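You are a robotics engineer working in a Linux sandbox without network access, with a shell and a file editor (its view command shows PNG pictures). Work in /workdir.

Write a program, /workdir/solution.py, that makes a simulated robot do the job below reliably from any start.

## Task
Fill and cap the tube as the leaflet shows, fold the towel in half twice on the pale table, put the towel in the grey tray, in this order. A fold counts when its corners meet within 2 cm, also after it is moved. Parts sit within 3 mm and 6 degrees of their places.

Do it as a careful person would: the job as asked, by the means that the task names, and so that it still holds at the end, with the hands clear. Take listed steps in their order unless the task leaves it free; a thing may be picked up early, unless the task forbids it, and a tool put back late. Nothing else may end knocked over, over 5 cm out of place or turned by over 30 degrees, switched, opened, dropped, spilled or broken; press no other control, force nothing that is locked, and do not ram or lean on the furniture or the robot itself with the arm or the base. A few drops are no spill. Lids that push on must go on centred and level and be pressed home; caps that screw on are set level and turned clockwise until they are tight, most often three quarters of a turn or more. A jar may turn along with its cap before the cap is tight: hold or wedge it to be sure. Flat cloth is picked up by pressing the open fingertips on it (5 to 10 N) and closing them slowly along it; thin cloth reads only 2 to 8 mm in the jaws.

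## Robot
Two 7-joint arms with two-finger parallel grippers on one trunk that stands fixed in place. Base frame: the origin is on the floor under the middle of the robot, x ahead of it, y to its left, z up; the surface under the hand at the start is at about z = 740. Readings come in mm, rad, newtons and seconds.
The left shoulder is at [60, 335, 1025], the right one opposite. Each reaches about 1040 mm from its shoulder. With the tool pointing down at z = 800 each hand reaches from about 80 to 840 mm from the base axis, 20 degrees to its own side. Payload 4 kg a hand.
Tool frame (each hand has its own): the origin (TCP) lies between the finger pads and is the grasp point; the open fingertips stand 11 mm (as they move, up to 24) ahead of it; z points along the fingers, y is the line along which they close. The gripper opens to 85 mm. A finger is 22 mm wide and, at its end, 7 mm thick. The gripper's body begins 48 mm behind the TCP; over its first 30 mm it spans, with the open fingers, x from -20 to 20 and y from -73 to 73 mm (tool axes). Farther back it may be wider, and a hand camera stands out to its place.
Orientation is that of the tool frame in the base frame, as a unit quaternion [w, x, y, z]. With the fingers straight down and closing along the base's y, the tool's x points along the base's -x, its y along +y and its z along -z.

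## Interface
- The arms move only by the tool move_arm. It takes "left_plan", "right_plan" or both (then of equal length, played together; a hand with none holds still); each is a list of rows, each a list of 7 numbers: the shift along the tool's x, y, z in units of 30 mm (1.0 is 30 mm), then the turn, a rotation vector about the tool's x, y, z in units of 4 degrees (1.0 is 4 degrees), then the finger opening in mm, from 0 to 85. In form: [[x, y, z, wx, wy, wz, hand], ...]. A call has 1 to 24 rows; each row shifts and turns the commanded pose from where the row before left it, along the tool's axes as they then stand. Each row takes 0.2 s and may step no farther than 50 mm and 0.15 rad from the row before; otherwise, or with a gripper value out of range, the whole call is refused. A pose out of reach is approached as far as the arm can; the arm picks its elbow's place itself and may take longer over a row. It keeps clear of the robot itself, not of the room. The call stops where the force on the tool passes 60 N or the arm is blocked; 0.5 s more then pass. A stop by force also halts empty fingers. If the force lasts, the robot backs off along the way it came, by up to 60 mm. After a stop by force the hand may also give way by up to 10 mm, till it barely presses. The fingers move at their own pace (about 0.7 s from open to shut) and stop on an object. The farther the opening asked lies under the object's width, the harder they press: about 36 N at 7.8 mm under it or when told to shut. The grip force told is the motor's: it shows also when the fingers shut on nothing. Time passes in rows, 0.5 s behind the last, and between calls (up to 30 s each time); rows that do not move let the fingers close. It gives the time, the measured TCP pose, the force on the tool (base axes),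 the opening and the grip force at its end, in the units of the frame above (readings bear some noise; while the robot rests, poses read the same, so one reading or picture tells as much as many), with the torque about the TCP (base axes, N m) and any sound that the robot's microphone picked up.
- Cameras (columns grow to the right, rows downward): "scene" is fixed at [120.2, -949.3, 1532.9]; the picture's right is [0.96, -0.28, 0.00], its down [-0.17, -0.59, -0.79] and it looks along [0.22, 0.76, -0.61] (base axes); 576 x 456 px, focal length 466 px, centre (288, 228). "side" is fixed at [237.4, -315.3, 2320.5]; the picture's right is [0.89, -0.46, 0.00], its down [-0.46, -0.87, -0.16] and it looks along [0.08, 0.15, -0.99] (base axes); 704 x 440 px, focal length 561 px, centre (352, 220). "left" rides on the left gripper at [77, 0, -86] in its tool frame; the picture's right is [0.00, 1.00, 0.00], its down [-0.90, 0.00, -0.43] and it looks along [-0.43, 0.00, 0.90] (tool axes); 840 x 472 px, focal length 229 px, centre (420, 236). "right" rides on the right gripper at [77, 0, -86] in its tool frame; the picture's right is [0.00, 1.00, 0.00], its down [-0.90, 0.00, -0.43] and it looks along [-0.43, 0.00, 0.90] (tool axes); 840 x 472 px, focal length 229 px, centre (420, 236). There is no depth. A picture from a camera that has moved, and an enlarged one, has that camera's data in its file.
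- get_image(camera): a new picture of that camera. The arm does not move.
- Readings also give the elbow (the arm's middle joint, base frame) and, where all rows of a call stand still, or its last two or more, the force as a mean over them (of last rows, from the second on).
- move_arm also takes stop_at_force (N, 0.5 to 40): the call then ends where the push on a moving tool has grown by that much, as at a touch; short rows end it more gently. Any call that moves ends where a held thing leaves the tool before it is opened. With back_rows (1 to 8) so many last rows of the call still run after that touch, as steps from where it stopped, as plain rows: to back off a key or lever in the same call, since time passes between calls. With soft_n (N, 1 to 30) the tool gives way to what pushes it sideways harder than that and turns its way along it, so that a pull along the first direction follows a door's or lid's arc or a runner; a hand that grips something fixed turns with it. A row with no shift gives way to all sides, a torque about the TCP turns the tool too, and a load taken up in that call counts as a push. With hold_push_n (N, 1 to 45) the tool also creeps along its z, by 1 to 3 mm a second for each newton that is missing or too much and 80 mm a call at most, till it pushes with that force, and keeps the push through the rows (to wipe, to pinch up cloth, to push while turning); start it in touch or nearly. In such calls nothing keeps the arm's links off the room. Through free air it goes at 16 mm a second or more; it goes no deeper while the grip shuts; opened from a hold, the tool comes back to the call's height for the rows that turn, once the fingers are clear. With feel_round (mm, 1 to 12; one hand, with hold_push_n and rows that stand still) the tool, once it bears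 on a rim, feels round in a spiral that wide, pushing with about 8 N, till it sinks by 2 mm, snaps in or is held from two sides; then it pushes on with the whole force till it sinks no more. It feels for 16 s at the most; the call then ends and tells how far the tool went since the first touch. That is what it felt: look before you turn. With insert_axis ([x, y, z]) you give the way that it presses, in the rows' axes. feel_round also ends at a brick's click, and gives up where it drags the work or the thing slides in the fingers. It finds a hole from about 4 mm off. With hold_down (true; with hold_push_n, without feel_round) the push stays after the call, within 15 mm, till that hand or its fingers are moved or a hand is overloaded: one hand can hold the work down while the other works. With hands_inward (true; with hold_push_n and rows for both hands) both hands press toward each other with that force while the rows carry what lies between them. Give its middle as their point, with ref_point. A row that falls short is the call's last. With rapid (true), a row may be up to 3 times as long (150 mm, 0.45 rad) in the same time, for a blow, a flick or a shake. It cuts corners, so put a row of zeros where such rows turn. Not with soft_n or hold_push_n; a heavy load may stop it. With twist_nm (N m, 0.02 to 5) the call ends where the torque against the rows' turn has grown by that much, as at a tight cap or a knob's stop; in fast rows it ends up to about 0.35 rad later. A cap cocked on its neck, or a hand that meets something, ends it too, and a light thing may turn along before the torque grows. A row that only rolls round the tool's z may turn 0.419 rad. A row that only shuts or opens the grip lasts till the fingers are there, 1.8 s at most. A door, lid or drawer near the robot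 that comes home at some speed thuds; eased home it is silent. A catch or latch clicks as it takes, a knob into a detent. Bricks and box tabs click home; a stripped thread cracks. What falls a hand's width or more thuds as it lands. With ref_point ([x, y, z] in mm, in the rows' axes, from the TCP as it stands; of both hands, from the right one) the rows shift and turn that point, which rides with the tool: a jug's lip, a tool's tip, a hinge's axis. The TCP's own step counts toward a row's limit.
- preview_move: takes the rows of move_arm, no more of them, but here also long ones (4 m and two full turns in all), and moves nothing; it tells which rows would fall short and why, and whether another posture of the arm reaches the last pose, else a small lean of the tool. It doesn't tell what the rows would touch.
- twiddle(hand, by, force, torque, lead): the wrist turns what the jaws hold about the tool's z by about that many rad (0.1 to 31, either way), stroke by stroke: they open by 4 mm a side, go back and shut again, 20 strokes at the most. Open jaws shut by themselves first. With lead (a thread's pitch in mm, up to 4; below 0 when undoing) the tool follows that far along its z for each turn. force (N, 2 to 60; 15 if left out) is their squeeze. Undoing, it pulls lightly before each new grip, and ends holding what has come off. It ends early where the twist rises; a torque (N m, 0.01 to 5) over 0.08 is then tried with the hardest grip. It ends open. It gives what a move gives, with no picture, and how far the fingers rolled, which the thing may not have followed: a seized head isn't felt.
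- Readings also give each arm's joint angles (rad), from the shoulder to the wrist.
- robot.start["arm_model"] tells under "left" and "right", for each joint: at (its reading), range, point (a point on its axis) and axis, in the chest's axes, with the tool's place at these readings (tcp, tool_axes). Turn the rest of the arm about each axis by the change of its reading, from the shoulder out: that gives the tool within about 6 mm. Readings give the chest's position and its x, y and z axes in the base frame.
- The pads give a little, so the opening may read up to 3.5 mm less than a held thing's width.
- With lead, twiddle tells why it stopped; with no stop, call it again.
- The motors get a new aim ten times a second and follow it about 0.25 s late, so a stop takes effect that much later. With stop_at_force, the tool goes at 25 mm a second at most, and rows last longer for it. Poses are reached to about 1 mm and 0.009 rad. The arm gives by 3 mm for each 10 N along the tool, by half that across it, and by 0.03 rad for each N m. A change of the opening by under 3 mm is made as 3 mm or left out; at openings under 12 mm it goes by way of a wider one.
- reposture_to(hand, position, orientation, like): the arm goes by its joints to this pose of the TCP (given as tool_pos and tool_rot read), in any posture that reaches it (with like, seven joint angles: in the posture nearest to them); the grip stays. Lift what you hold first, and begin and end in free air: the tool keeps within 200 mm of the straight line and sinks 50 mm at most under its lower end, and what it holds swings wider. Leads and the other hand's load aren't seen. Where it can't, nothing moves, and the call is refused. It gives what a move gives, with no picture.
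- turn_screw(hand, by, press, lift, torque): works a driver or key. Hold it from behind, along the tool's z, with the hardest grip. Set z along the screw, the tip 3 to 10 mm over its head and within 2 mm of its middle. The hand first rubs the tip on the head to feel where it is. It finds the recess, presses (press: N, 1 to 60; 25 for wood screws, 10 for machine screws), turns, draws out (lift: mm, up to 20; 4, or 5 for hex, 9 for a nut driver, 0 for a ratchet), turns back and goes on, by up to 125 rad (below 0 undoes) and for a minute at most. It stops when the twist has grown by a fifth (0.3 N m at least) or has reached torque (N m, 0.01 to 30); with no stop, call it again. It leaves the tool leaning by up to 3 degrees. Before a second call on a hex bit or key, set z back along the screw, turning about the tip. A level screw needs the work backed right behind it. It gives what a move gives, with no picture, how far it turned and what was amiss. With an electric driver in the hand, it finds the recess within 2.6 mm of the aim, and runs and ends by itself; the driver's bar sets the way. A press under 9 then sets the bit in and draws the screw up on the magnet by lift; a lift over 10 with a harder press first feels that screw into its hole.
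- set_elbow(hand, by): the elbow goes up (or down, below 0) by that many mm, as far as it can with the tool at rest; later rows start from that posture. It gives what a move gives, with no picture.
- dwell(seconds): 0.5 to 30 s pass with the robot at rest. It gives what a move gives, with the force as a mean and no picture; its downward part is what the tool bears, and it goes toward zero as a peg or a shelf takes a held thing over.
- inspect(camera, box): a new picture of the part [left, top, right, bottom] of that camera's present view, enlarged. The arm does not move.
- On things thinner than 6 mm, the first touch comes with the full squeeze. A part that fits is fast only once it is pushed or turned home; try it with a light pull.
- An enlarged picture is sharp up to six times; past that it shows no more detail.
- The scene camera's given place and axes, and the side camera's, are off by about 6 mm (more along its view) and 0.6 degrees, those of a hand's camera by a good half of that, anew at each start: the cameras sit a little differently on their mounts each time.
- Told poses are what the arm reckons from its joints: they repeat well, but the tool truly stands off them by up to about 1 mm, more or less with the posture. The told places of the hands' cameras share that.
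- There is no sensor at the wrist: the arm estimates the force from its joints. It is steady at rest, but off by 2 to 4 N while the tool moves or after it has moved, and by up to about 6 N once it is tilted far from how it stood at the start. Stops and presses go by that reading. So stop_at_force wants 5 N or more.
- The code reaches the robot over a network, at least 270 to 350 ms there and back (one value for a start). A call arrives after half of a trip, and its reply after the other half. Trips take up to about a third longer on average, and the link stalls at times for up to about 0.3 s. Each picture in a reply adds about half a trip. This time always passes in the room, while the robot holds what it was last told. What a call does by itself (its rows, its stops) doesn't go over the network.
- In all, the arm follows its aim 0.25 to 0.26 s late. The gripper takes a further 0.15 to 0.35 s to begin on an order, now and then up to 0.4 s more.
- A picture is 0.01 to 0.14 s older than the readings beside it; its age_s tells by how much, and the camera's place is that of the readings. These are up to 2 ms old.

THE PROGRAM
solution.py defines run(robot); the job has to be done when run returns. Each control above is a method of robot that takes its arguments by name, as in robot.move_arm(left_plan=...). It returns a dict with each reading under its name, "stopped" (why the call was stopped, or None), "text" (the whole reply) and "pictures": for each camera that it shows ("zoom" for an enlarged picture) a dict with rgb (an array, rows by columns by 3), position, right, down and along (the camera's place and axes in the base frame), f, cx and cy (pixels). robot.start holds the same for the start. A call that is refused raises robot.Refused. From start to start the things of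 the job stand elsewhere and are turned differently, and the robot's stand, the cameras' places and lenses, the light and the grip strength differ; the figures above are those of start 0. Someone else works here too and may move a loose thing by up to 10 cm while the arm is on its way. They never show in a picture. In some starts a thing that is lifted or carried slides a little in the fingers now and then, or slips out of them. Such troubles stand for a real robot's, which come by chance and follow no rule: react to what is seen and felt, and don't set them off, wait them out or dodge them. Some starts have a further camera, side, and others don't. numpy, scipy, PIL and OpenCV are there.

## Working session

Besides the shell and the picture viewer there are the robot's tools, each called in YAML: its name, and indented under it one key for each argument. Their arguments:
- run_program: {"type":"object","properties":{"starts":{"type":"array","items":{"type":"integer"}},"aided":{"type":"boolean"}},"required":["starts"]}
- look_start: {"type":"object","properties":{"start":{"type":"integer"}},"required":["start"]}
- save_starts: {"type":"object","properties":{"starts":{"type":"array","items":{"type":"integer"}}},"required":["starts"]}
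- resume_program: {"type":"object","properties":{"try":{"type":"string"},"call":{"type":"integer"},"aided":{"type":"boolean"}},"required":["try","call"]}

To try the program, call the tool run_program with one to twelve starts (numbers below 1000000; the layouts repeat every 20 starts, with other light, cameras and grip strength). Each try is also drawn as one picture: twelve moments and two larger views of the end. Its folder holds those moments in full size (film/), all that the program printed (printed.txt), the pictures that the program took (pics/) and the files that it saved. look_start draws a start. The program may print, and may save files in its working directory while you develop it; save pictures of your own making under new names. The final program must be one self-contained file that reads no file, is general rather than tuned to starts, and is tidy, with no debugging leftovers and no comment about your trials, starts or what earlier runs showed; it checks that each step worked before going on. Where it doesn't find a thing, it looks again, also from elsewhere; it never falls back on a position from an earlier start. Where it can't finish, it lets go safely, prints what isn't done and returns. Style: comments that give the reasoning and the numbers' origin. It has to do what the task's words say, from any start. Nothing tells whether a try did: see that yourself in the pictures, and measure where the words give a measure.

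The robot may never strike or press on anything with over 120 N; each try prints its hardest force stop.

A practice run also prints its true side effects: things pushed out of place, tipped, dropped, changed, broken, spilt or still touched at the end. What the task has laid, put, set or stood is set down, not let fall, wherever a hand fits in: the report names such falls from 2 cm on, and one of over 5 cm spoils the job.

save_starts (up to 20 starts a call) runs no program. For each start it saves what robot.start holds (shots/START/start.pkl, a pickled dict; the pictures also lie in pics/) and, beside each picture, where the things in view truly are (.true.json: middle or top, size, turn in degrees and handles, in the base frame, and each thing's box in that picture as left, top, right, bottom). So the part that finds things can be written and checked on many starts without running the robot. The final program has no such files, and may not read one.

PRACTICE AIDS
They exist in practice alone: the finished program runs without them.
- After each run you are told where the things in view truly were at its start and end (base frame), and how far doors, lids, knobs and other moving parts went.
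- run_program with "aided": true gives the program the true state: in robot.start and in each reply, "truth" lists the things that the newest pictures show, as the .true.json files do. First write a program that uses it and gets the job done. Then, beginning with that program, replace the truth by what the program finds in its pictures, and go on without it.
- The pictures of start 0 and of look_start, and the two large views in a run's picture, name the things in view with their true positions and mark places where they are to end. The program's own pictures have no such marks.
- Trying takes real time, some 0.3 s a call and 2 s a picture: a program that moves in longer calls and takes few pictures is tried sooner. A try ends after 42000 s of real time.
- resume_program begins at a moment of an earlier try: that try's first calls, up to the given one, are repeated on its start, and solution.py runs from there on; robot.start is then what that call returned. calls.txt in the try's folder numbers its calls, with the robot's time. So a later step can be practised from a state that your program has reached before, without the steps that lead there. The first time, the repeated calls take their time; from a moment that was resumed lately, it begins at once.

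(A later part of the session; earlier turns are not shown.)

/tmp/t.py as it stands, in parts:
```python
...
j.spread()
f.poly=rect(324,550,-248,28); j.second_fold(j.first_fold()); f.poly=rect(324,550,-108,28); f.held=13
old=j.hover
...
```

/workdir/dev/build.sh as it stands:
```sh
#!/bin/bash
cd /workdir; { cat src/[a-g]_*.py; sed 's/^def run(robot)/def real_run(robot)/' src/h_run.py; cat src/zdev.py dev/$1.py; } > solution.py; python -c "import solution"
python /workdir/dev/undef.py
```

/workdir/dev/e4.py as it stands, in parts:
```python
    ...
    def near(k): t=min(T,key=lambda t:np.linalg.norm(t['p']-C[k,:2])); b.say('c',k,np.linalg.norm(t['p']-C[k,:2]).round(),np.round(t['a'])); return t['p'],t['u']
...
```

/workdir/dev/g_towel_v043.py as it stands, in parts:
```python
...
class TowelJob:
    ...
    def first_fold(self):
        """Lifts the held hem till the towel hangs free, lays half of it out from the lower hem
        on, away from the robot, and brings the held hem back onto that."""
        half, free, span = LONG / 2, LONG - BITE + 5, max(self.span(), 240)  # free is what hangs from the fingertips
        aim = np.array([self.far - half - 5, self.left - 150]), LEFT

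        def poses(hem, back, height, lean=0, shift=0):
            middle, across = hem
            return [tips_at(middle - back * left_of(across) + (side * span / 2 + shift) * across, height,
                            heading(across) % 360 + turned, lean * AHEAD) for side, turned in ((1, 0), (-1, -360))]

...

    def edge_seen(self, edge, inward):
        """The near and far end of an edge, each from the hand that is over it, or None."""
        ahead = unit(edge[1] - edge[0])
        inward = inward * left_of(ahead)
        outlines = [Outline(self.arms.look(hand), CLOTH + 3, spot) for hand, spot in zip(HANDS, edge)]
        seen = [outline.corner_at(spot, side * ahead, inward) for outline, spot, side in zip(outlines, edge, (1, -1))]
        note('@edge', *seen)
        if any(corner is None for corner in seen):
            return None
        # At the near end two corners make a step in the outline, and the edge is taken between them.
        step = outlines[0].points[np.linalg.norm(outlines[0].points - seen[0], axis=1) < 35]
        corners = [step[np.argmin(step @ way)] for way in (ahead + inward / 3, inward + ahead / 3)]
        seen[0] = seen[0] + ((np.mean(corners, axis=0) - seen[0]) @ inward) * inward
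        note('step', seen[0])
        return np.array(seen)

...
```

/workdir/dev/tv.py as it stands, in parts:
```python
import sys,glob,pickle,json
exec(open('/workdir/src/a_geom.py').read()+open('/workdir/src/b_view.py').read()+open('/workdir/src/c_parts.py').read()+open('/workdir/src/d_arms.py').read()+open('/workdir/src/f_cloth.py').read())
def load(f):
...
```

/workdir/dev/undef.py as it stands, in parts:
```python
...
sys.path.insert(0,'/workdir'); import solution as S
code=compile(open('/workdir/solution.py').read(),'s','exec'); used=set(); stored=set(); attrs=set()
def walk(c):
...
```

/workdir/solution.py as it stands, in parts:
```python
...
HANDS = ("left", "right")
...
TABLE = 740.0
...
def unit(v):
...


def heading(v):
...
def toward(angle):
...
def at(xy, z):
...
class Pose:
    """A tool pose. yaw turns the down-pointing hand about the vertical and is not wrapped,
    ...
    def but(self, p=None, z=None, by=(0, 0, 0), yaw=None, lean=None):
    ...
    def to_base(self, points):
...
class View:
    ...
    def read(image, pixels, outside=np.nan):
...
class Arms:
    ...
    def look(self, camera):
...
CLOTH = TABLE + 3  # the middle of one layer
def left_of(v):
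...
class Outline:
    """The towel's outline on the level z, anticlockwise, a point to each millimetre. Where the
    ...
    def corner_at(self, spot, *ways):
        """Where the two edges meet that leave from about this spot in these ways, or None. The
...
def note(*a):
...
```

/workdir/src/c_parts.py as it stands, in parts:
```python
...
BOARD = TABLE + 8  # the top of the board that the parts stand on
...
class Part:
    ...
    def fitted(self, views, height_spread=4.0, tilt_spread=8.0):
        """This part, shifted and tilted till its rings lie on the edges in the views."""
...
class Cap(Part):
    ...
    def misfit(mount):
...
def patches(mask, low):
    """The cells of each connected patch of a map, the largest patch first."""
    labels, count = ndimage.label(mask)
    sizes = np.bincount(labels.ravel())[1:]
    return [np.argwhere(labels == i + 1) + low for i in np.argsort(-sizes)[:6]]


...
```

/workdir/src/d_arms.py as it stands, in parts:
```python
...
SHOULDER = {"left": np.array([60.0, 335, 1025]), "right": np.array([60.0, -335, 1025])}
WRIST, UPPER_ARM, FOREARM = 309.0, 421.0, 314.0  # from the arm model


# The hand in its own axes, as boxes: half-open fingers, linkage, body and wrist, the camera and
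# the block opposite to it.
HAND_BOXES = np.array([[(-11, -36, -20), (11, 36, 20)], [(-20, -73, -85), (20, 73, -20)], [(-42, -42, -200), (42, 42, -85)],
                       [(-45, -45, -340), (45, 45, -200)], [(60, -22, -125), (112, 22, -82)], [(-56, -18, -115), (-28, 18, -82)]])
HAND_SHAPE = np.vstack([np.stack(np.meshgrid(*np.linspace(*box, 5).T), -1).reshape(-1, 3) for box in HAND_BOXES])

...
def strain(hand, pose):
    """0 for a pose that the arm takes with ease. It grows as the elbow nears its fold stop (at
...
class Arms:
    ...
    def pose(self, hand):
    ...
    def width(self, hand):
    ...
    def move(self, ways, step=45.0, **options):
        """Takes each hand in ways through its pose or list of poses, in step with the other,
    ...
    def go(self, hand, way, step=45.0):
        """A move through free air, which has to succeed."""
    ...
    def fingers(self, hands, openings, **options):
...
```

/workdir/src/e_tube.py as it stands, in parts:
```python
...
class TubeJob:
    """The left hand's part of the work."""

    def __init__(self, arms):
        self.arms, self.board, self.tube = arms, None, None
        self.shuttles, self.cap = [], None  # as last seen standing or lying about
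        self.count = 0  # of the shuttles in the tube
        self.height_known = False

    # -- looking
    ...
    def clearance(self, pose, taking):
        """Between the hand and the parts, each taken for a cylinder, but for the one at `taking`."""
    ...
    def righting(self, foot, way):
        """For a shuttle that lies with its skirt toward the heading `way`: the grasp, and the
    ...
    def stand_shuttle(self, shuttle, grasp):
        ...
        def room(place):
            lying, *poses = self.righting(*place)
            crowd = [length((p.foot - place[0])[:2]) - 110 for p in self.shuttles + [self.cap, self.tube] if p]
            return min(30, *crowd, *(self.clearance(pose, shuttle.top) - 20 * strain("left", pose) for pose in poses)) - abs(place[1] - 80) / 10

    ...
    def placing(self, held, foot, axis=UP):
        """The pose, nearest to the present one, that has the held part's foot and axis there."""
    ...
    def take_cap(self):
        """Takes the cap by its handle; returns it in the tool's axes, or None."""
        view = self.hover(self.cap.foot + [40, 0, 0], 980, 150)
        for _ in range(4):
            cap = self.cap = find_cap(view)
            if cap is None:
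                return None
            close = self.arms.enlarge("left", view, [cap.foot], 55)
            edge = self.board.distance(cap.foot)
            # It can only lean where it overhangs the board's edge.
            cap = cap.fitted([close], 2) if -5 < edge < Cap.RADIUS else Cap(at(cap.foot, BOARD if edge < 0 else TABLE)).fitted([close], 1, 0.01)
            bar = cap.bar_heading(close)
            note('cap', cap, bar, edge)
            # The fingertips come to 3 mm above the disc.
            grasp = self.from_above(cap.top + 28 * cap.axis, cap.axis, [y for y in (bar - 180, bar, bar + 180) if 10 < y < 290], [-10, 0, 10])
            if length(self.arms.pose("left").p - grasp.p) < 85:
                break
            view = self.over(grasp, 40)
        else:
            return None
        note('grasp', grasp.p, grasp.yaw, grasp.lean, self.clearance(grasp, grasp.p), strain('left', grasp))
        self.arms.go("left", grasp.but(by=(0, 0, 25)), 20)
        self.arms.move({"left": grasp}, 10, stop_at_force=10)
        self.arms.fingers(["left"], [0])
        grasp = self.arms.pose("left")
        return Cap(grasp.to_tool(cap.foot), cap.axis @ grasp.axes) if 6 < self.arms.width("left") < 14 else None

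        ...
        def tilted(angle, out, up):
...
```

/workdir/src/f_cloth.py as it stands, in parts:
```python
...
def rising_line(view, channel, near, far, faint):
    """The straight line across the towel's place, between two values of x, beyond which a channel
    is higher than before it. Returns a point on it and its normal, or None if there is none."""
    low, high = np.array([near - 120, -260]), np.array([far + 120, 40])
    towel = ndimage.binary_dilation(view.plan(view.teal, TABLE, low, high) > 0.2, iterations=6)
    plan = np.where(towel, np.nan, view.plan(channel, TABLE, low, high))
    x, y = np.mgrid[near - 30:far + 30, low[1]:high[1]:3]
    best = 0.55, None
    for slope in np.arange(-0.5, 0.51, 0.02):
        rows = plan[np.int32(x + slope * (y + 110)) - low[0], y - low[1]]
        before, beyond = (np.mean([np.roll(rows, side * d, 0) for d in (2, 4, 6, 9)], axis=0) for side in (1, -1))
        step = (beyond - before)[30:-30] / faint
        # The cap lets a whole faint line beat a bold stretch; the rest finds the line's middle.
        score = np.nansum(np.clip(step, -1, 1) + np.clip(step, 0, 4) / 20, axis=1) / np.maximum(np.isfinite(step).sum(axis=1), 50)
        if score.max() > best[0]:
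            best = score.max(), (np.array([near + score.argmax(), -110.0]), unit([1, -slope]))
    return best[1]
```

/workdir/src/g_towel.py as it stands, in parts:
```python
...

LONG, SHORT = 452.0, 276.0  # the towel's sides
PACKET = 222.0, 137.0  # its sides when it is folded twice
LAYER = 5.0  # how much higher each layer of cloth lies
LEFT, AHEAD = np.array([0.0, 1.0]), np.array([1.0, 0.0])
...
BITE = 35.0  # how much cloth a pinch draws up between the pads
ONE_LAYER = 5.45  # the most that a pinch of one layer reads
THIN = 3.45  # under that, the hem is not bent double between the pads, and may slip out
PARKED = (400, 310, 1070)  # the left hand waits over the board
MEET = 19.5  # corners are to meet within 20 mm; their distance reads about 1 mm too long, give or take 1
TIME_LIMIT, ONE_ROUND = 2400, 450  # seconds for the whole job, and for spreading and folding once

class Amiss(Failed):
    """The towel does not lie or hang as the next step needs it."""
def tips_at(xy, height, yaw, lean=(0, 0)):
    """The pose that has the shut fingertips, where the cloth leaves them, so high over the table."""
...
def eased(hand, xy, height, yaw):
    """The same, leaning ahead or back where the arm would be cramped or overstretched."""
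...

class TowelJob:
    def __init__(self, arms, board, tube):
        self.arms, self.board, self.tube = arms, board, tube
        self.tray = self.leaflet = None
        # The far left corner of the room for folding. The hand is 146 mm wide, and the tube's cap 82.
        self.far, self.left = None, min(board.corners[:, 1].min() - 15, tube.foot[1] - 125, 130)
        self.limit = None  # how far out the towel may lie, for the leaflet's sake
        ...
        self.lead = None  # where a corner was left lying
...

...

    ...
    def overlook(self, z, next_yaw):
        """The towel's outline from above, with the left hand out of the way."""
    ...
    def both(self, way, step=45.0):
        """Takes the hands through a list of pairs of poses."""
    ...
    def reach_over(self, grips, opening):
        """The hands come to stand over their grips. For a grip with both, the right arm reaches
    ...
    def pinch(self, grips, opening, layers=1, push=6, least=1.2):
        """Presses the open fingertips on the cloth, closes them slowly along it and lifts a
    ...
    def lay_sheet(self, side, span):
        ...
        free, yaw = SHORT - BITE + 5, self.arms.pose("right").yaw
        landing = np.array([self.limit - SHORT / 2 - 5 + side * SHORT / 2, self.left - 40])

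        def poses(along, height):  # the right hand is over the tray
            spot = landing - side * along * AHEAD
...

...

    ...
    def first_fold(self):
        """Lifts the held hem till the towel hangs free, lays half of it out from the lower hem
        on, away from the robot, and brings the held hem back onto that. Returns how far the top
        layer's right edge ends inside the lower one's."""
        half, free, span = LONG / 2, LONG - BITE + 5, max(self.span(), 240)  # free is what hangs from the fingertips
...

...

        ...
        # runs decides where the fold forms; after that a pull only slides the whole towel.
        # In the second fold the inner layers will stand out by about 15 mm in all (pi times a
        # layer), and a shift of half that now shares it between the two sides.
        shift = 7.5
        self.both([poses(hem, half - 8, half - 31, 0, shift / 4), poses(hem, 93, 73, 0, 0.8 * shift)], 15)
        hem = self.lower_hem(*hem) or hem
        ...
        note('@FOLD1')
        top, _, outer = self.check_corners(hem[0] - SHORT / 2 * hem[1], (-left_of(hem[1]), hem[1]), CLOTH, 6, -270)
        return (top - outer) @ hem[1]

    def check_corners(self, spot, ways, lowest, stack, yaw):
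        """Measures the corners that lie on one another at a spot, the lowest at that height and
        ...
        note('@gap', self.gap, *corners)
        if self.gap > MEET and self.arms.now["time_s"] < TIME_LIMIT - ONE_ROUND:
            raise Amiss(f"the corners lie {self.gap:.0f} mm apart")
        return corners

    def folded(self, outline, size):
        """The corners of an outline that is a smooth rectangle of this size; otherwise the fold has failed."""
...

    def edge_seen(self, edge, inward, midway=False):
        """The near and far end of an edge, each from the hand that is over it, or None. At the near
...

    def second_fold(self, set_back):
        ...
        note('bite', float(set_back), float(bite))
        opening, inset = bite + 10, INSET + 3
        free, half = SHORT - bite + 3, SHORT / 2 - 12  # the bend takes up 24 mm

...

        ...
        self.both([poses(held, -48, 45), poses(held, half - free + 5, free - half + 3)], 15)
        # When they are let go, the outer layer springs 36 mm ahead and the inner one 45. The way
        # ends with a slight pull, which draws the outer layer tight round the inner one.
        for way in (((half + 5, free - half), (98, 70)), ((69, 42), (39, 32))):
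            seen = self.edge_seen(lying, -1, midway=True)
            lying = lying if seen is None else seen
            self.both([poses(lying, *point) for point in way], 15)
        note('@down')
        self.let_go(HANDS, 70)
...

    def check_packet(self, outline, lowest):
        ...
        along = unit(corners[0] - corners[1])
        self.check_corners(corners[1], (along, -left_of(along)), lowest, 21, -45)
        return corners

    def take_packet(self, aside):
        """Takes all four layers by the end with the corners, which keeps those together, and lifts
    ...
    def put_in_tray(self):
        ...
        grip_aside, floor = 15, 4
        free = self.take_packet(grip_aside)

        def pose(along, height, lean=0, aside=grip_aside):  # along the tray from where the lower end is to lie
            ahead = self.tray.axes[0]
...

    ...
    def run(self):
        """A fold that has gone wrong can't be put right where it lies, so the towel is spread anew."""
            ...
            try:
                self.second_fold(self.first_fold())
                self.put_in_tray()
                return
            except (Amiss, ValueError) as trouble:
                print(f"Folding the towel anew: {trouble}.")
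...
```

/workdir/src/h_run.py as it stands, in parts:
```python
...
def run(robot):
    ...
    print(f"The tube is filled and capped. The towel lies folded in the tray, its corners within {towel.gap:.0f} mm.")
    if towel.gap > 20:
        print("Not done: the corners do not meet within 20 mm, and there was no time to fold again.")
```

```bash
cd /workdir && cp src/g_towel.py dev/g_towel_v044.py && python - <<'EOF'
p='src/g_towel.py'; s=open(p).read()
def rep(a,b):
    global s
    assert s.count(a)==1,(s.count(a),a); s=s.replace(a,b)
rep('''MEET = 19.5  # corners are to meet within 20 mm; their distance reads about 1 mm too long, give or take 1
''','''MEET = 20.0  # corners are to meet within this; their distance is measured to about 1 mm
''')
rep('''self.left - 40])

        def poses(along, height):''','''self.left - 48])

        def poses(along, height):''')
rep('''on, away from the robot, and brings the held hem back onto that. Returns how far the top
        layer's right edge ends inside the lower one's."""''','''on, away from the robot, and brings the held hem back onto that."""''')
rep('''        # In the second fold the inner layers will stand out by about 15 mm in all (pi times a
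        # layer), and a shift of half that now shares it between the two sides.
        shift = 7.5
''','''        # In the second fold the inner layers will stand out by about 20 mm in all (pi times the
        # layers' distance in the bend). A shift of half that now shares it between the two sides.
        shift = 9.5
''')
rep('''        top, _, outer = self.check_corners(hem[0] - SHORT / 2 * hem[1], (-left_of(hem[1]), hem[1]), CLOTH, 6, -270)
        return (top - outer) @ hem[1]

    def check_corners(self, spot, ways, lowest, stack, yaw):''','''        self.check_corners(hem[0] - SHORT / 2 * hem[1], (-left_of(hem[1]), hem[1]), CLOTH, 6, -270, MEET)

    def check_corners(self, spot, ways, lowest, stack, yaw, limit):''')
rep('''        if self.gap > MEET and self.arms.now["time_s"] < TIME_LIMIT - ONE_ROUND:
            raise Amiss(f"the corners lie {self.gap:.0f} mm apart")
        return corners
''','''        if self.gap > limit and self.arms.now["time_s"] < TIME_LIMIT - ONE_ROUND:
            raise Amiss(f"the corners lie {self.gap:.0f} mm apart")
''')
a=s.index('    def edge_seen('); b=s.index('        opening, inset = bite + 10')
s=s[:a]+'''    def edge_seen(self, edge, inward):
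        """The near and far end of an edge, each from the hand that is over it, or None."""
        ahead = unit(edge[1] - edge[0])
        seen = [Outline(self.arms.look(hand), CLOTH + 3, spot).corner_at(spot, side * ahead, inward * left_of(ahead))
                for hand, spot, side in zip(HANDS, edge, (1, -1))]
        note('@edge', *seen)
        return None if any(corner is None for corner in seen) else np.array(seen)

    def second_fold(self):
        """Takes both ends of the right edge over to the left one."""
        # The finger drags the top layer over the lower one. So the bite is only as deep as it takes
        # to get both, or that layer would be the taut one in the bend and stand out afterwards.
        bite = 43
'''+s[b:]
rep('''        # When they are let go, the outer layer springs 36 mm ahead and the inner one 45. The way
        # ends with a slight pull, which draws the outer layer tight round the inner one.
        for way in (((half + 5, free - half), (98, 70)), ((69, 42), (39, 32))):
            seen = self.edge_seen(lying, -1, midway=True)
            lying = lying if seen is None else seen
            self.both([poses(lying, *point) for point in way], 15)
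''','''        # When they are let go, the outer layer springs 38 mm ahead and the inner one 48. The way
        # ends with a slight pull, which draws the outer layer tight round the inner one. At the
        # near end the corner to meet lies hidden, inside the outline by the first fold's shift.
        for way in (((half + 8, free - half), (101, 70)), ((72, 42), (42, 32))):
            seen = self.edge_seen(lying, -1)
            lying = lying if seen is None else seen
            aim = lying - np.outer((10, 0), left_of(unit(lying[1] - lying[0])))
            self.both([poses(aim, *point) for point in way], 15)
''')
rep('''lowest, 21, -45)
''','''lowest, 21, -45, MEET - 1)  # the top layer hides a little
''')
rep('''                self.second_fold(self.first_fold())
''','''                self.first_fold()
                print(f"Folded once, the corners {self.gap:.0f} mm apart.")
                self.second_fold()
''')
rep('''        free = self.take_packet(grip_aside)
''','''        free = self.take_packet(grip_aside)
        print(f"Folded twice, the corners {self.gap:.0f} mm apart.")
''')
open(p,'w').write(s)
p='src/h_run.py'; s=open(p).read()
rep('if towel.gap > 20:','if towel.gap > MEET:')
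open(p,'w').write(s)
EOF
sed -i 's/j.second_fold(j.first_fold());/j.first_fold(); j.second_fold();/' /tmp/t.py
cat > dev/final.py <<'EOF'
"""Builds the deliverable: the sources without the development notes."""
import glob,re,ast,subprocess
out=[]
for f in sorted(glob.glob('/workdir/src/[a-h]_*.py')):
    for l in open(f):
        if re.match(r'\s*(if layers > 1: )?note\(',l): continue
        out.append(l)
s=re.sub(r'\n{4,}','\n\n\n',''.join(out))
s=re.sub(r'(?<!\n\n)\n(\n# -{20,})',r'\n\n\1',s)
assert 'note(' not in s
t=ast.parse(s)
for fn in ast.walk(t):
    if isinstance(fn,ast.FunctionDef):
        st={n.id for n in ast.walk(fn) if isinstance(n,ast.Name) and isinstance(n.ctx,ast.Store)}|{a.arg for a in fn.args.args}
        ld={n.id for n in ast.walk(fn) if isinstance(n,ast.Name) and isinstance(n.ctx,ast.Load)}
        if st-ld-{'_','self'}: print('unused in',fn.name,st-ld-{'_','self'})
open('/workdir/solution.py','w').write(s)
print(len(s.splitlines()),'lines, longest',max(map(len,s.splitlines())))
subprocess.run('cd /workdir; python -c "import solution"; python dev/undef.py',shell=True)
EOF
dev/build.sh x44; python /tmp/t.py 2>&1 | sed -n 8,36p | cut -c1-170; python dev/final.py; python /tmp/t.py; awk '/def second_fold/{p=1} p{print} /def check_packet/{exit}' solution.py
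```

```text
undefined: ['STATES']
unused: ['GATE', 'DEV', 'resumed', 'green', 'true_corners', 'real_run', 'clear']
#23 t41 @down | 550,28,0 324,28,0 324,-248,0 550,-248,0 | l 358,24,14 w4.4/30 r 358,-222,14 w4.4/30
#24 t43 @opened | 550,28,0 324,28,0 324,-248,0 550,-248,0 | 
#27 t48 @FOLD1 | 550,28,0 324,28,0 324,-248,0 550,-248,0
#30 t49 @gap 9.3 [ 333.2 -242.5] [ 324.5 -245.7] [ 326.1 -247.3] | 550,28,0 324,28,0 324,-248,0 550,-248,0
#35 t62 corners [550.4  28. ] [323.9  28. ] [ 324.7 -248.1] [ 550.8 -247.9] sides [226.6 276.1 226.1 275.9] box [276. 227.] fill 99.6 creases 0
#40 t72 @edge [ 324.6 -247.3] [ 550.1 -247.2] | 550,28,0 324,28,0 324,-248,0 550,-248,0
#43 t77 @pinched left right | 550,28,0 324,28,0 324,-248,0 550,-248,0 | l 343,-233,0 w4.4/30 r 529,-233,0 w4.4/30
#44 t78 @lifted left right | 550,28,0 324,28,0 324,-248,0 550,-248,0 | l 343,-233,35 w4.4/30 r 529,-233,35 w4.4/30
#47 t81 @edge [325.  28.] [551.  28.] | 550,28,0 324,28,0 324,-248,0 550,-248,0
#50 t83 @edge [324.9  28. ] [550.3  28.7] | 550,28,0 324,28,0 324,-248,0 550,-248,0
#51 t85 @down | 550,28,0 324,28,0 324,-248,0 550,-248,0 | l 345,-23,29 w4.4/30 r 531,-14,29 w4.4/30
#53 t88 @FOLD2 | 550,28,0 324,28,0 324,-248,0 550,-248,0 MAX 357
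#58 t102 corners [547.  26.] [327.7  26. ] [ 328.5 -106. ] [ 547. -106.] sides [219.3 132.  218.6 132. ] box [219.5 132. ] fill 99.7 creases 0
#61 t104 @gap 6.9 [329.7  23.4] [324.3  27.7] [325.4  28.9] | 550,28,0 324,28,0 324,-108,0 550,-108,0
#63 t107 @seen [325.  29.] | 550,28,0 324,28,0 324,-108,0 550,-108,0
#66 t112 @pinched right | 550,28,0 324,28,0 324,-108,0 550,-108,0 | r 347,-25,-4 w13.0/30
#67 t114 @lifted right | 550,28,0 324,28,0 324,-108,0 550,-108,0 | r 347,-25,31 w13.0/30
Folded twice, the corners 7 mm apart.
#69 t122 @hanging | 550,28,0 324,28,0 324,-108,0 550,-108,0 | l 400,310,303 w70.0/30 r 416,-465,254 w13.0/30
#70 t122 tray [ 419.5 -473.5] [148.5  96.5] -0.0
#73 t131 @down | 550,28,0 324,28,0 324,-108,0 550,-108,0 | l 400,310,303 w70.0/30 r 360,-458,17 w13.0/30
#76 t136 @MOVED laid | 550,28,0 324,28,0 324,-108,0 550,-108,0
#77 t141 @TRAY | 550,28,0 324,28,0 324,-108,0 550,-108,0 MAX 264
#79 t143 corners [ 528.  -410.1] [ 314.9 -409.9] [ 315.1 -542.9] [ 528.  -543.1] sides [213.1 133.  212.9 133. ] box [213. 133.] fill 100.0 creases 0
#82 t145 @gap 8.3 [ 316.3 -416.3] [ 309.3 -411.8] [ 311.  -410.1] | 532,-412,0 310,-412,0 310,-550,0 532,-550,0
#82 t145 inside [-33.1 -32.9 -28.1 -27.9]
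---- doubled True
#87 t153 @heap True [ 310. -412.] <310,-551 a90 r238/150 C> <533,-551 a90 r150/237 C> <533,-411 a90 r238/149 C> <310,-411 a90 r151/237 C> | 532,-412,0 310,-412,0 310,-550
#89 t155 tip <310,-411 a90 r149/237 C> 34
undefined: []
unused: ['green', 'clear']
unused in patches {'count'}
unused in rings {'arc'}
unused in room {'lying'}
1913 lines, longest 156
Folded twice, the corners 7 mm apart.
---- doubled True
the time ran out
---- tail
the time ran out
257.6
    def second_fold(self):
        """Takes both ends of the right edge over to the left one."""
        # The finger drags the top layer over the lower one. So the bite is only as deep as it takes
        # to get both, or that layer would be the taut one in the bend and stand out afterwards.
        bite = 43
        opening, inset = bite + 10, INSET + 3
        free, half = SHORT - bite + 3, SHORT / 2 - 12  # the bend takes up 24 mm

        def poses(edge, back, height, lean=0):
            ahead, span = unit(edge[1] - edge[0]), length(held[1] - held[0]) - 2 * inset - 3
            return [tips_at(edge[0] + along * ahead - back * left_of(ahead), height, heading(ahead) + turned, lean * left_of(ahead))
                    for along, turned in ((inset, 0), (inset + span, -180))]

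        for _ in range(3):
            corners = self.folded(self.overlook(CLOTH + 2, 30), (225, 281))
            held, lying = corners[[2, 3]], corners[[1, 0]]  # near, far
            with suppress(Amiss):  # a move that falls short has done the fold no harm yet
                # The lean puts one finger on the table and the other on two layers.
                self.reach_over(dict(zip(HANDS, poses(held, opening / 2 - bite, 0, 6))), opening)
                held = self.edge_seen(held, 1)
                if held is not None and self.pinch(dict(zip(HANDS, poses(held, opening / 2 - bite, 0, 6))), opening, 2, 8, least=3.6):
                    break
            self.put_back(HANDS)
        else:
            raise Amiss("both layers of the edge could not be taken")
        self.both([poses(held, -48, 45), poses(held, half - free + 5, free - half + 3)], 15)
        # When they are let go, the outer layer springs 38 mm ahead and the inner one 48. The way
        # ends with a slight pull, which draws the outer layer tight round the inner one. At the
        # near end the corner to meet lies hidden, inside the outline by the first fold's shift.
        for way in (((half + 8, free - half), (101, 70)), ((72, 42), (42, 32))):
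            seen = self.edge_seen(lying, -1)
            lying = lying if seen is None else seen
            aim = lying - np.outer((10, 0), left_of(unit(lying[1] - lying[0])))
            self.both([poses(aim, *point) for point in way], 15)
        self.let_go(HANDS, 70)

    def check_packet(self, outline, lowest):
```

```bash
cd /workdir && awk 'length>125{print FILENAME": "FNR": "length": "$0}' src/[a-h]_*.py | grep -v "note("; grep -n -i -E "trial|start [0-9]|run [0-9]|debug|TODO" solution.py
```

```text
src/c_parts.py: 131: 127:             under_cork, under_skirt = (BOARD if board.distance(p) < 0 else TABLE for p in (cork, middle + (middle - cork) / 2))
src/d_arms.py: 11: 130:                        [(-45, -45, -340), (45, 45, -200)], [(60, -22, -125), (112, 22, -82)], [(-56, -18, -115), (-28, 18, -82)]])
src/d_arms.py: 125: 129:         if abs(self.now[hand + "_joint angles"][0]) > 1.8:  # the shoulder has flipped over, which leaves its first joint no room
src/e_tube.py: 184: 138:         return self.easiest([self.across_cork(shuttle, y) for y in (yaw, yaw + 180) if 5 < y < 300 and min(abs(y - np.array(yaws))) < 45])
src/e_tube.py: 237: 144:             return min(30, *crowd, *(self.clearance(pose, shuttle.top) - 20 * strain("left", pose) for pose in poses)) - abs(place[1] - 80) / 10
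src/e_tube.py: 239: 133:         spots = [at(self.board.centre + np.array([a, b]) @ self.board.axes, BOARD) for a in range(-90, 91, 20) for b in (-40, 0, 40)]
src/e_tube.py: 255: 140:         self.arms.go("left", [grasp.but(z=890), grasp.but(z=high, lean=(0, 0)), stand.but(z=high + 40, lean=(0, 0)), stand.but(z=high)], 35)
src/e_tube.py: 362: 137:                 cost += 9 * np.maximum(0, radius + other.RADIUS + gap - np.linalg.norm(spots - (other.foot + other.top)[:2] / 2, axis=1))
src/e_tube.py: 374: 135:         if self.arms.move({"left": grasp}, 10, stop_at_force=6) and self.arms.fingers(["left"], [72]) and self.arms.width("left") > 73:
src/e_tube.py: 404: 144:             cap = cap.fitted([close], 2) if -5 < edge < Cap.RADIUS else Cap(at(cap.foot, BOARD if edge < 0 else TABLE)).fitted([close], 1, 0.01)
src/e_tube.py: 408: 142:             grasp = self.from_above(cap.top + 28 * cap.axis, cap.axis, [y for y in (bar - 180, bar, bar + 180) if 10 < y < 290], [-10, 0, 10])
src/e_tube.py: 434: 138:         self.arms.go("left", [tilted(7, 4, -3), tilted(7, -1.5, -3.5), tilted(3.5, -1.5, -3.5), tilted(0, -1, -3.5), tilted(0, 0, -4)], 2)
src/e_tube.py: 482: 126:             self.arms.go("left", self.placing(held, at(self.arms.pose("left").to_base(held.foot), self.tube.top[2] + 30)), 10)
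src/f_cloth.py: 51: 134:         axes = axes if abs(axes[0, 0]) > abs(axes[0, 1]) else np.array([axes[1] * np.sign(axes[1, 0]), axes[0] * np.sign(axes[0, 1])])
src/f_cloth.py: 52: 135:         return np.array([self.points[np.argmax(self.points @ (np.array(way) @ axes))] for way in ((1, 1), (-1, 1), (-1, -1), (1, -1))])
src/f_cloth.py: 114: 129:     top = top[patch.ravel() == np.bincount(well_inside[well_inside > 0]).argmax()] - inward  # the line hides its last millimetre
src/f_cloth.py: 136: 127:         best = max(best, (score.max(), 4 * np.array(np.unravel_index(score.argmax(), score.shape)), angle), key=lambda b: b[0])
src/f_cloth.py: 157: 130:         score = np.nansum(np.clip(step, -1, 1) + np.clip(step, 0, 4) / 20, axis=1) / np.maximum(np.isfinite(step).sum(axis=1), 50)
src/g_towel.py: 148: 132:             self.reach_over({"right": overs["right"].but(p=np.minimum(overs["right"].p[:2], (self.far, self.left - 200)))}, opening)
src/g_towel.py: 203: 138:             spots = [(tip.p + 45 * along + 25 * side * left_of(along), heading(along) + 90, 0) for along, side in zip(tip.edges, (1, -1))]
src/g_towel.py: 291: 140:         self.go({"right": [here.but(z=max(here.p[2], 950)), Pose([x, y - 60, 1290], yaw, (20, 15)), Pose([x, y, 1310], yaw, (20, 20))]}, 35)
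src/g_towel.py: 304: 132:         for distance, askew, tip, edge in sorted(ends, key=lambda end: abs(end[0] - 220) + 2 * abs(end[2].angle - 90) + end[1] / 9):
src/g_towel.py: 321: 126:         self.both([(left.but(by=(-15, 25, 70)), eased("right", (x + 50 * side, left.p[1] - 210), 360, (right.yaw + yaw) / 2)),
src/g_towel.py: 364: 127:                 if SHORT - 70 < far.p[0] - near.p[0] < SHORT + 15 and min(along @ far.edges[0], -along @ near.edges[1]) > 0.75:
src/g_towel.py: 383: 156:                 self.go({"right": [tips_at(self.lead, 440, yaw), tips_at((x, self.left - 110), 200, yaw), tips_at((x + 50, self.left - 100), 45, yaw)]}, 30)
src/g_towel.py: 441: 128:         self.both([poses((start + share * (aim[0] + 80 * AHEAD - start), toward(way + share * (90 - way))), 0, 80 + 300 * share)
src/g_towel.py: 489: 127:         corners = [outline.corner_at(rough[i], unit(rough[i - 1] - rough[i]), unit(rough[i - 3] - rough[i])) for i in range(4)]
src/g_towel.py: 517: 132:             return [tips_at(edge[0] + along * ahead - back * left_of(ahead), height, heading(ahead) + turned, lean * left_of(ahead))
src/g_towel.py: 527: 134:                 if held is not None and self.pinch(dict(zip(HANDS, poses(held, opening / 2 - bite, 0, 6))), opening, 2, 8, least=3.6):
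src/g_towel.py: 561: 127:             grip = tips_at(end + (bite - opening / 2) * inward + aside * left_of(inward), 0, heading(inward) - 90, 13 * inward)
src/g_towel.py: 566: 134:                 self.go({"right": [tips_at(end + 110 * inward, 100, grip.yaw), tips_at(end + 150 * inward, free + 60, grip.yaw)]}, 22)
src/g_towel.py: 595: 130:         self.go({"right": [pose(along, height, aside=35) for along, height in ((115, 70), (115, 26), (212, 26), (212, 100))]}, 16)
263:        def misfit(trial):
264:            off = np.concatenate([a.misfit(b) for a, b in zip(seen, rings_of(trial))])
267:            return np.concatenate([soft / 3, (trial - guess) / spread])
```

```bash
cd /workdir && cp solution.py /tmp/before.py && python - <<'EOF'
import re
def edit(p,pairs):
    s=open(p).read()
    for a,b in pairs:
        assert s.count(a)==1,(p,s.count(a),a); s=s.replace(a,b)
    open(p,'w').write(s)
edit('src/b_view.py',[('def misfit(trial):','def misfit(other):'),('rings_of(trial))])','rings_of(other))])'),('(trial - guess)','(other - guess)')])
edit('src/c_parts.py',[
('labels, count = ndimage.label(mask)','labels = ndimage.label(mask)[0]'),
('(BOARD if board.distance(p) < 0 else TABLE for p in (cork, middle + (middle - cork) / 2))','(BOARD if board.distance(p) < 0 else TABLE\n                                       for p in (cork, middle + (middle - cork) / 2))'),
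])
edit('src/d_arms.py',[
('''HAND_BOXES = np.array([[(-11, -36, -20), (11, 36, 20)], [(-20, -73, -85), (20, 73, -20)], [(-42, -42, -200), (42, 42, -85)],
                       [(-45, -45, -340), (45, 45, -200)], [(60, -22, -125), (112, 22, -82)], [(-56, -18, -115), (-28, 18, -82)]])''',
'''HAND_BOXES = np.array([[(-11, -36, -20), (11, 36, 20)], [(-20, -73, -85), (20, 73, -20)],
                       [(-42, -42, -200), (42, 42, -85)], [(-45, -45, -340), (45, 45, -200)],
                       [(60, -22, -125), (112, 22, -82)], [(-56, -18, -115), (-28, 18, -82)]])'''),
('''> 1.8:  # the shoulder has flipped over, which leaves its first joint no room''','''> 1.8:  # the shoulder has flipped over, and nears its stop'''),
('''from the arm model


# The hand''','''from the arm model

# The hand'''),
])
edit('src/e_tube.py',[
('for y in (yaw, yaw + 180) if 5 < y < 300 and','for y in (yaw, yaw + 180)\n                             if 5 < y < 300 and'),
('''            lying, *poses = self.righting(*place)
''','''            poses = self.righting(*place)[1:]
'''),
('''            return min(30, *crowd, *(self.clearance(pose, shuttle.top) - 20 * strain("left", pose) for pose in poses)) - abs(place[1] - 80) / 10''',
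'''            ease = [self.clearance(pose, shuttle.top) - 20 * strain("left", pose) for pose in poses]
            return min(30, *crowd, *ease) - abs(place[1] - 80) / 10'''),
('self.board.axes, BOARD) for a in range(-90, 91, 20)','self.board.axes, BOARD)\n                 for a in range(-90, 91, 20)'),
('grasp.but(z=high, lean=(0, 0)), stand.but(z=high + 40, lean=(0, 0)), stand.but(z=high)], 35)','grasp.but(z=high, lean=(0, 0)),\n                              stand.but(z=high + 40, lean=(0, 0)), stand.but(z=high)], 35)'),
('''                cost += 9 * np.maximum(0, radius + other.RADIUS + gap - np.linalg.norm(spots - (other.foot + other.top)[:2] / 2, axis=1))''',
'''                apart = np.linalg.norm(spots - (other.foot + other.top)[:2] / 2, axis=1)
                cost += 9 * np.maximum(0, radius + other.RADIUS + gap - apart)'''),
('''        if self.arms.move({"left": grasp}, 10, stop_at_force=6) and self.arms.fingers(["left"], [72]) and self.arms.width("left") > 73:''',
'''        if (self.arms.move({"left": grasp}, 10, stop_at_force=6)
                and self.arms.fingers(["left"], [72]) and self.arms.width("left") > 73):'''),
('''            # It can only lean where it overhangs the board's edge.
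            cap = cap.fitted([close], 2) if -5 < edge < Cap.RADIUS else Cap(at(cap.foot, BOARD if edge < 0 else TABLE)).fitted([close], 1, 0.01)''',
'''            if -5 < edge < Cap.RADIUS:  # it can only lean where it overhangs the board's edge
                cap = cap.fitted([close], 2)
            else:
                cap = Cap(at(cap.foot, BOARD if edge < 0 else TABLE)).fitted([close], 1, 0.01)'''),
('cap.axis, [y for y in (bar - 180, bar, bar + 180) if 10 < y < 290]','cap.axis,\n                                    [y for y in (bar - 180, bar, bar + 180) if 10 < y < 290]'),
('tilted(3.5, -1.5, -3.5), tilted(0, -1, -3.5)','tilted(3.5, -1.5, -3.5),\n                              tilted(0, -1, -3.5)'),
('''            self.arms.go("left", self.placing(held, at(self.arms.pose("left").to_base(held.foot), self.tube.top[2] + 30)), 10)''',
'''            lifted = at(self.arms.pose("left").to_base(held.foot), self.tube.top[2] + 30)
            self.arms.go("left", self.placing(held, lifted), 10)'''),
])
edit('src/f_cloth.py',[
('''        axes = axes if abs(axes[0, 0]) > abs(axes[0, 1]) else np.array([axes[1] * np.sign(axes[1, 0]), axes[0] * np.sign(axes[0, 1])])
''','''        if abs(axes[0, 0]) <= abs(axes[0, 1]):
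            axes = np.array([axes[1] * np.sign(axes[1, 0]), axes[0] * np.sign(axes[0, 1])])
'''),
('@ axes))] for way in ((1, 1),','@ axes))]\n                         for way in ((1, 1),'),
('''    top = top[patch.ravel() == np.bincount(well_inside[well_inside > 0]).argmax()] - inward  # the line hides its last millimetre
''','''    top_patch = np.bincount(well_inside[well_inside > 0]).argmax()
    top = top[patch.ravel() == top_patch] - inward  # the line hides its last millimetre
'''),
('''        best = max(best, (score.max(), 4 * np.array(np.unravel_index(score.argmax(), score.shape)), angle), key=lambda b: b[0])
''','''        if score.max() > best[0]:
            best = score.max(), 4 * np.array(np.unravel_index(score.argmax(), score.shape)), angle
'''),
('''        score = np.nansum(np.clip(step, -1, 1) + np.clip(step, 0, 4) / 20, axis=1) / np.maximum(np.isfinite(step).sum(axis=1), 50)
''','''        seen = np.maximum(np.isfinite(step).sum(axis=1), 50)
        score = np.nansum(np.clip(step, -1, 1) + np.clip(step, 0, 4) / 20, axis=1) / seen
'''),
])
edit('src/g_towel.py',[
('''            self.reach_over({"right": overs["right"].but(p=np.minimum(overs["right"].p[:2], (self.far, self.left - 200)))}, opening)
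''','''            waiting = np.minimum(overs["right"].p[:2], (self.far, self.left - 200))
            self.reach_over({"right": overs["right"].but(p=waiting)}, opening)
'''),
('heading(along) + 90, 0) for along, side in zip(tip.edges, (1, -1))]','heading(along) + 90, 0)\n                     for along, side in zip(tip.edges, (1, -1))]'),
('Pose([x, y - 60, 1290], yaw, (20, 15)), Pose([x, y, 1310]','Pose([x, y - 60, 1290], yaw, (20, 15)),\n                           Pose([x, y, 1310]'),
('''        for distance, askew, tip, edge in sorted(ends, key=lambda end: abs(end[0] - 220) + 2 * abs(end[2].angle - 90) + end[1] / 9):
''','''        ends.sort(key=lambda end: abs(end[0] - 220) + 2 * abs(end[2].angle - 90) + end[1] / 9)
        for distance, askew, tip, edge in ends:
'''),
('[(left.but(by=(-15, 25, 70)), eased("right",','[(left.but(by=(-15, 25, 70)),\n                    eased("right",'),
('''                if SHORT - 70 < far.p[0] - near.p[0] < SHORT + 15 and min(along @ far.edges[0], -along @ near.edges[1]) > 0.75:
''','''                in_line = min(along @ far.edges[0], -along @ near.edges[1]) > 0.75
                if in_line and SHORT - 70 < far.p[0] - near.p[0] < SHORT + 15:
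'''),
('200, yaw), tips_at((x + 50, self.left - 100), 45, yaw)]','200, yaw),\n                                   tips_at((x + 50, self.left - 100), 45, yaw)]'),
('''toward(way + share * (90 - way))), 0, 80 + 300 * share)
                   for share in''','''toward(way + share * (90 - way))),
                         0, 80 + 300 * share) for share in'''),
('unit(rough[i - 3] - rough[i])) for i in range(4)]','unit(rough[i - 3] - rough[i]))\n                   for i in range(4)]'),
('''height, heading(ahead) + turned, lean * left_of(ahead))
                    for along''','''height,
                            heading(ahead) + turned, lean * left_of(ahead))
                    for along'''),
('''        for _ in range(3):
            corners = self.folded(self.overlook(CLOTH + 2, 30), (225, 281))''','''        def grips(edge):  # the lean puts one finger on the table and the other on two layers
            return dict(zip(HANDS, poses(edge, opening / 2 - bite, 0, 6)))

        for _ in range(3):
            corners = self.folded(self.overlook(CLOTH + 2, 30), (225, 281))'''),
('''                # The lean puts one finger on the table and the other on two layers.
                self.reach_over(dict(zip(HANDS, poses(held, opening / 2 - bite, 0, 6))), opening)
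''','''                self.reach_over(grips(held), opening)
'''),
('self.pinch(dict(zip(HANDS, poses(held, opening / 2 - bite, 0, 6))), opening, 2, 8, least=3.6):','self.pinch(grips(held), opening, 2, 8, least=3.6):  # a sheet reads 2.2'),
('''            grip = tips_at(end + (bite - opening / 2) * inward + aside * left_of(inward), 0, heading(inward) - 90, 13 * inward)
''','''            spot = end + (bite - opening / 2) * inward + aside * left_of(inward)
            grip = tips_at(spot, 0, heading(inward) - 90, 13 * inward)
'''),
('100, grip.yaw), tips_at(end + 150 * inward','100, grip.yaw),\n                                   tips_at(end + 150 * inward'),
('''        self.go({"right": [pose(along, height, aside=35) for along, height in ((115, 70), (115, 26), (212, 26), (212, 100))]}, 16)
''','''        stroke = (115, 70), (115, 26), (212, 26), (212, 100)
        self.go({"right": [pose(along, height, aside=35) for along, height in stroke]}, 16)
'''),
('''PACKET = 222.0, 137.0  # its sides when it is folded twice
''','''HALVED, PACKET = (225.0, 281.0), (222.0, 139.0)  # its outline's when it is folded once and twice
'''),
('self.overlook(CLOTH + 2, 30), (225, 281))','self.overlook(CLOTH + 2, 30), HALVED)'),
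('''LONG, SHORT = 452.0, 276.0  # the towel's sides''','''LONG, SHORT = 452.0, 276.0  # the towel's sides, measured in pictures of it lying flat'''),
('''ONE_LAYER = 5.45  # the most that a pinch of one layer reads''','''ONE_LAYER = 5.45  # the most that a pinch of one layer reads: it is bent double, and each sheet is 2.2 thick'''),
('''class TowelJob:
    def __init__''','''class TowelJob:
    """A heap shows no corners that can be trusted. So the towel is hung from a tip and laid out as
    a tail, till the other end of a long hem shows. By that hem it is spread, by a short hem it is
    folded once, and by a side again. Each result is measured in a picture before the next step."""

    def __init__'''),
])
edit('src/e_tube.py',[('''    """The left hand's part of the work."""''','''    """The left hand's part of the work. As the leaflet shows, the four shuttles go into the tube
    with their corks up, and the cap is pressed on till it clicks."""''')])
EOF
python dev/final.py; python /tmp/t.py; diff /tmp/before.py solution.py | grep -c '^[<>]'; sed -n '/^def run/,$p' solution.py; grep -n -B3 -A1 "^# ------" solution.py | head -60
```

```text
undefined: []
unused: ['green', 'clear']
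unused in rings {'arc'}
1949 lines, longest 125
Folded twice, the corners 7 mm apart.
---- doubled True
the time ran out
---- tail
the time ran out
257.6
132
def run(robot):
    arms = Arms(robot)
    tube = TubeJob(arms)
    try:
        tube.run()
    except (Failed, Dropped, ValueError, robot.Refused) as trouble:
        print(f"Not done: filling and capping the tube ({trouble}). The towel comes after that and was left as it lay.")
        return
    towel = TowelJob(arms, tube.board, tube.tube)
    try:
        towel.run()
    except (Failed, ValueError, robot.Refused) as trouble:
        towel.put_back(HANDS)
        print(f"The tube is filled and capped. Not done: folding the towel and laying it in the tray ({trouble}).")
        return
    print(f"The tube is filled and capped. The towel lies folded in the tray, its corners within {towel.gap:.0f} mm.")
    if towel.gap > MEET:
        print("Not done: the corners do not meet within 20 mm, and there was no time to fold again.")
26-
27-
28-
29:# ---------------------------------------------------------------- geometry
30-
--
106-
107-
108-
109:# ---------------------------------------------------------------- pictures
110-
--
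272-
273-
274-
275:# ---------------------------------------------------------------- tube, shuttles and cap
276-
--
499-
500-
501-
502:# ---------------------------------------------------------------- arms
503-
--
651-
652-
653-
654:# ---------------------------------------------------------------- filling and capping the tube
655-
--
1153-        self.arms.go("left", self.arms.pose("left").but(z=1040))
1154-
1155-
1156:# ---------------------------------------------------------------- the towel in pictures
1157-
--
1320-
1321-
1322-
1323:# ---------------------------------------------------------------- folding the towel
1324-
--
1927-
1928-
1929-
1930:# ---------------------------------------------------------------- the job
1931-
```

```bash
cd /workdir && cat dev/final.py && ls runs | tail -5 && wc -l solution.py
```

```text
"""Builds the deliverable: the sources without the development notes."""
import glob,re,ast,subprocess
out=[]
for f in sorted(glob.glob('/workdir/src/[a-h]_*.py')):
    for l in open(f):
        if re.match(r'\s*(if layers > 1: )?note\(',l): continue
        out.append(l)
s=re.sub(r'\n{4,}','\n\n\n',''.join(out))
s=re.sub(r'(?<!\n\n)\n(\n# -{20,})',r'\n\n\1',s)
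assert 'note(' not in s
t=ast.parse(s)
for fn in ast.walk(t):
    if isinstance(fn,ast.FunctionDef):
        st={n.id for n in ast.walk(fn) if isinstance(n,ast.Name) and isinstance(n.ctx,ast.Store)}|{a.arg for a in fn.args.args}
        ld={n.id for n in ast.walk(fn) if isinstance(n,ast.Name) and isinstance(n.ctx,ast.Load)}
        if st-ld-{'_','self'}: print('unused in',fn.name,st-ld-{'_','self'})
open('/workdir/solution.py','w').write(s)
print(len(s.splitlines()),'lines, longest',max(map(len,s.splitlines())))
subprocess.run('cd /workdir; python -c "import solution"; python dev/undef.py',shell=True)
044_start131
044_start132
044_start134
044_start137
044_start139
1949 solution.py
```

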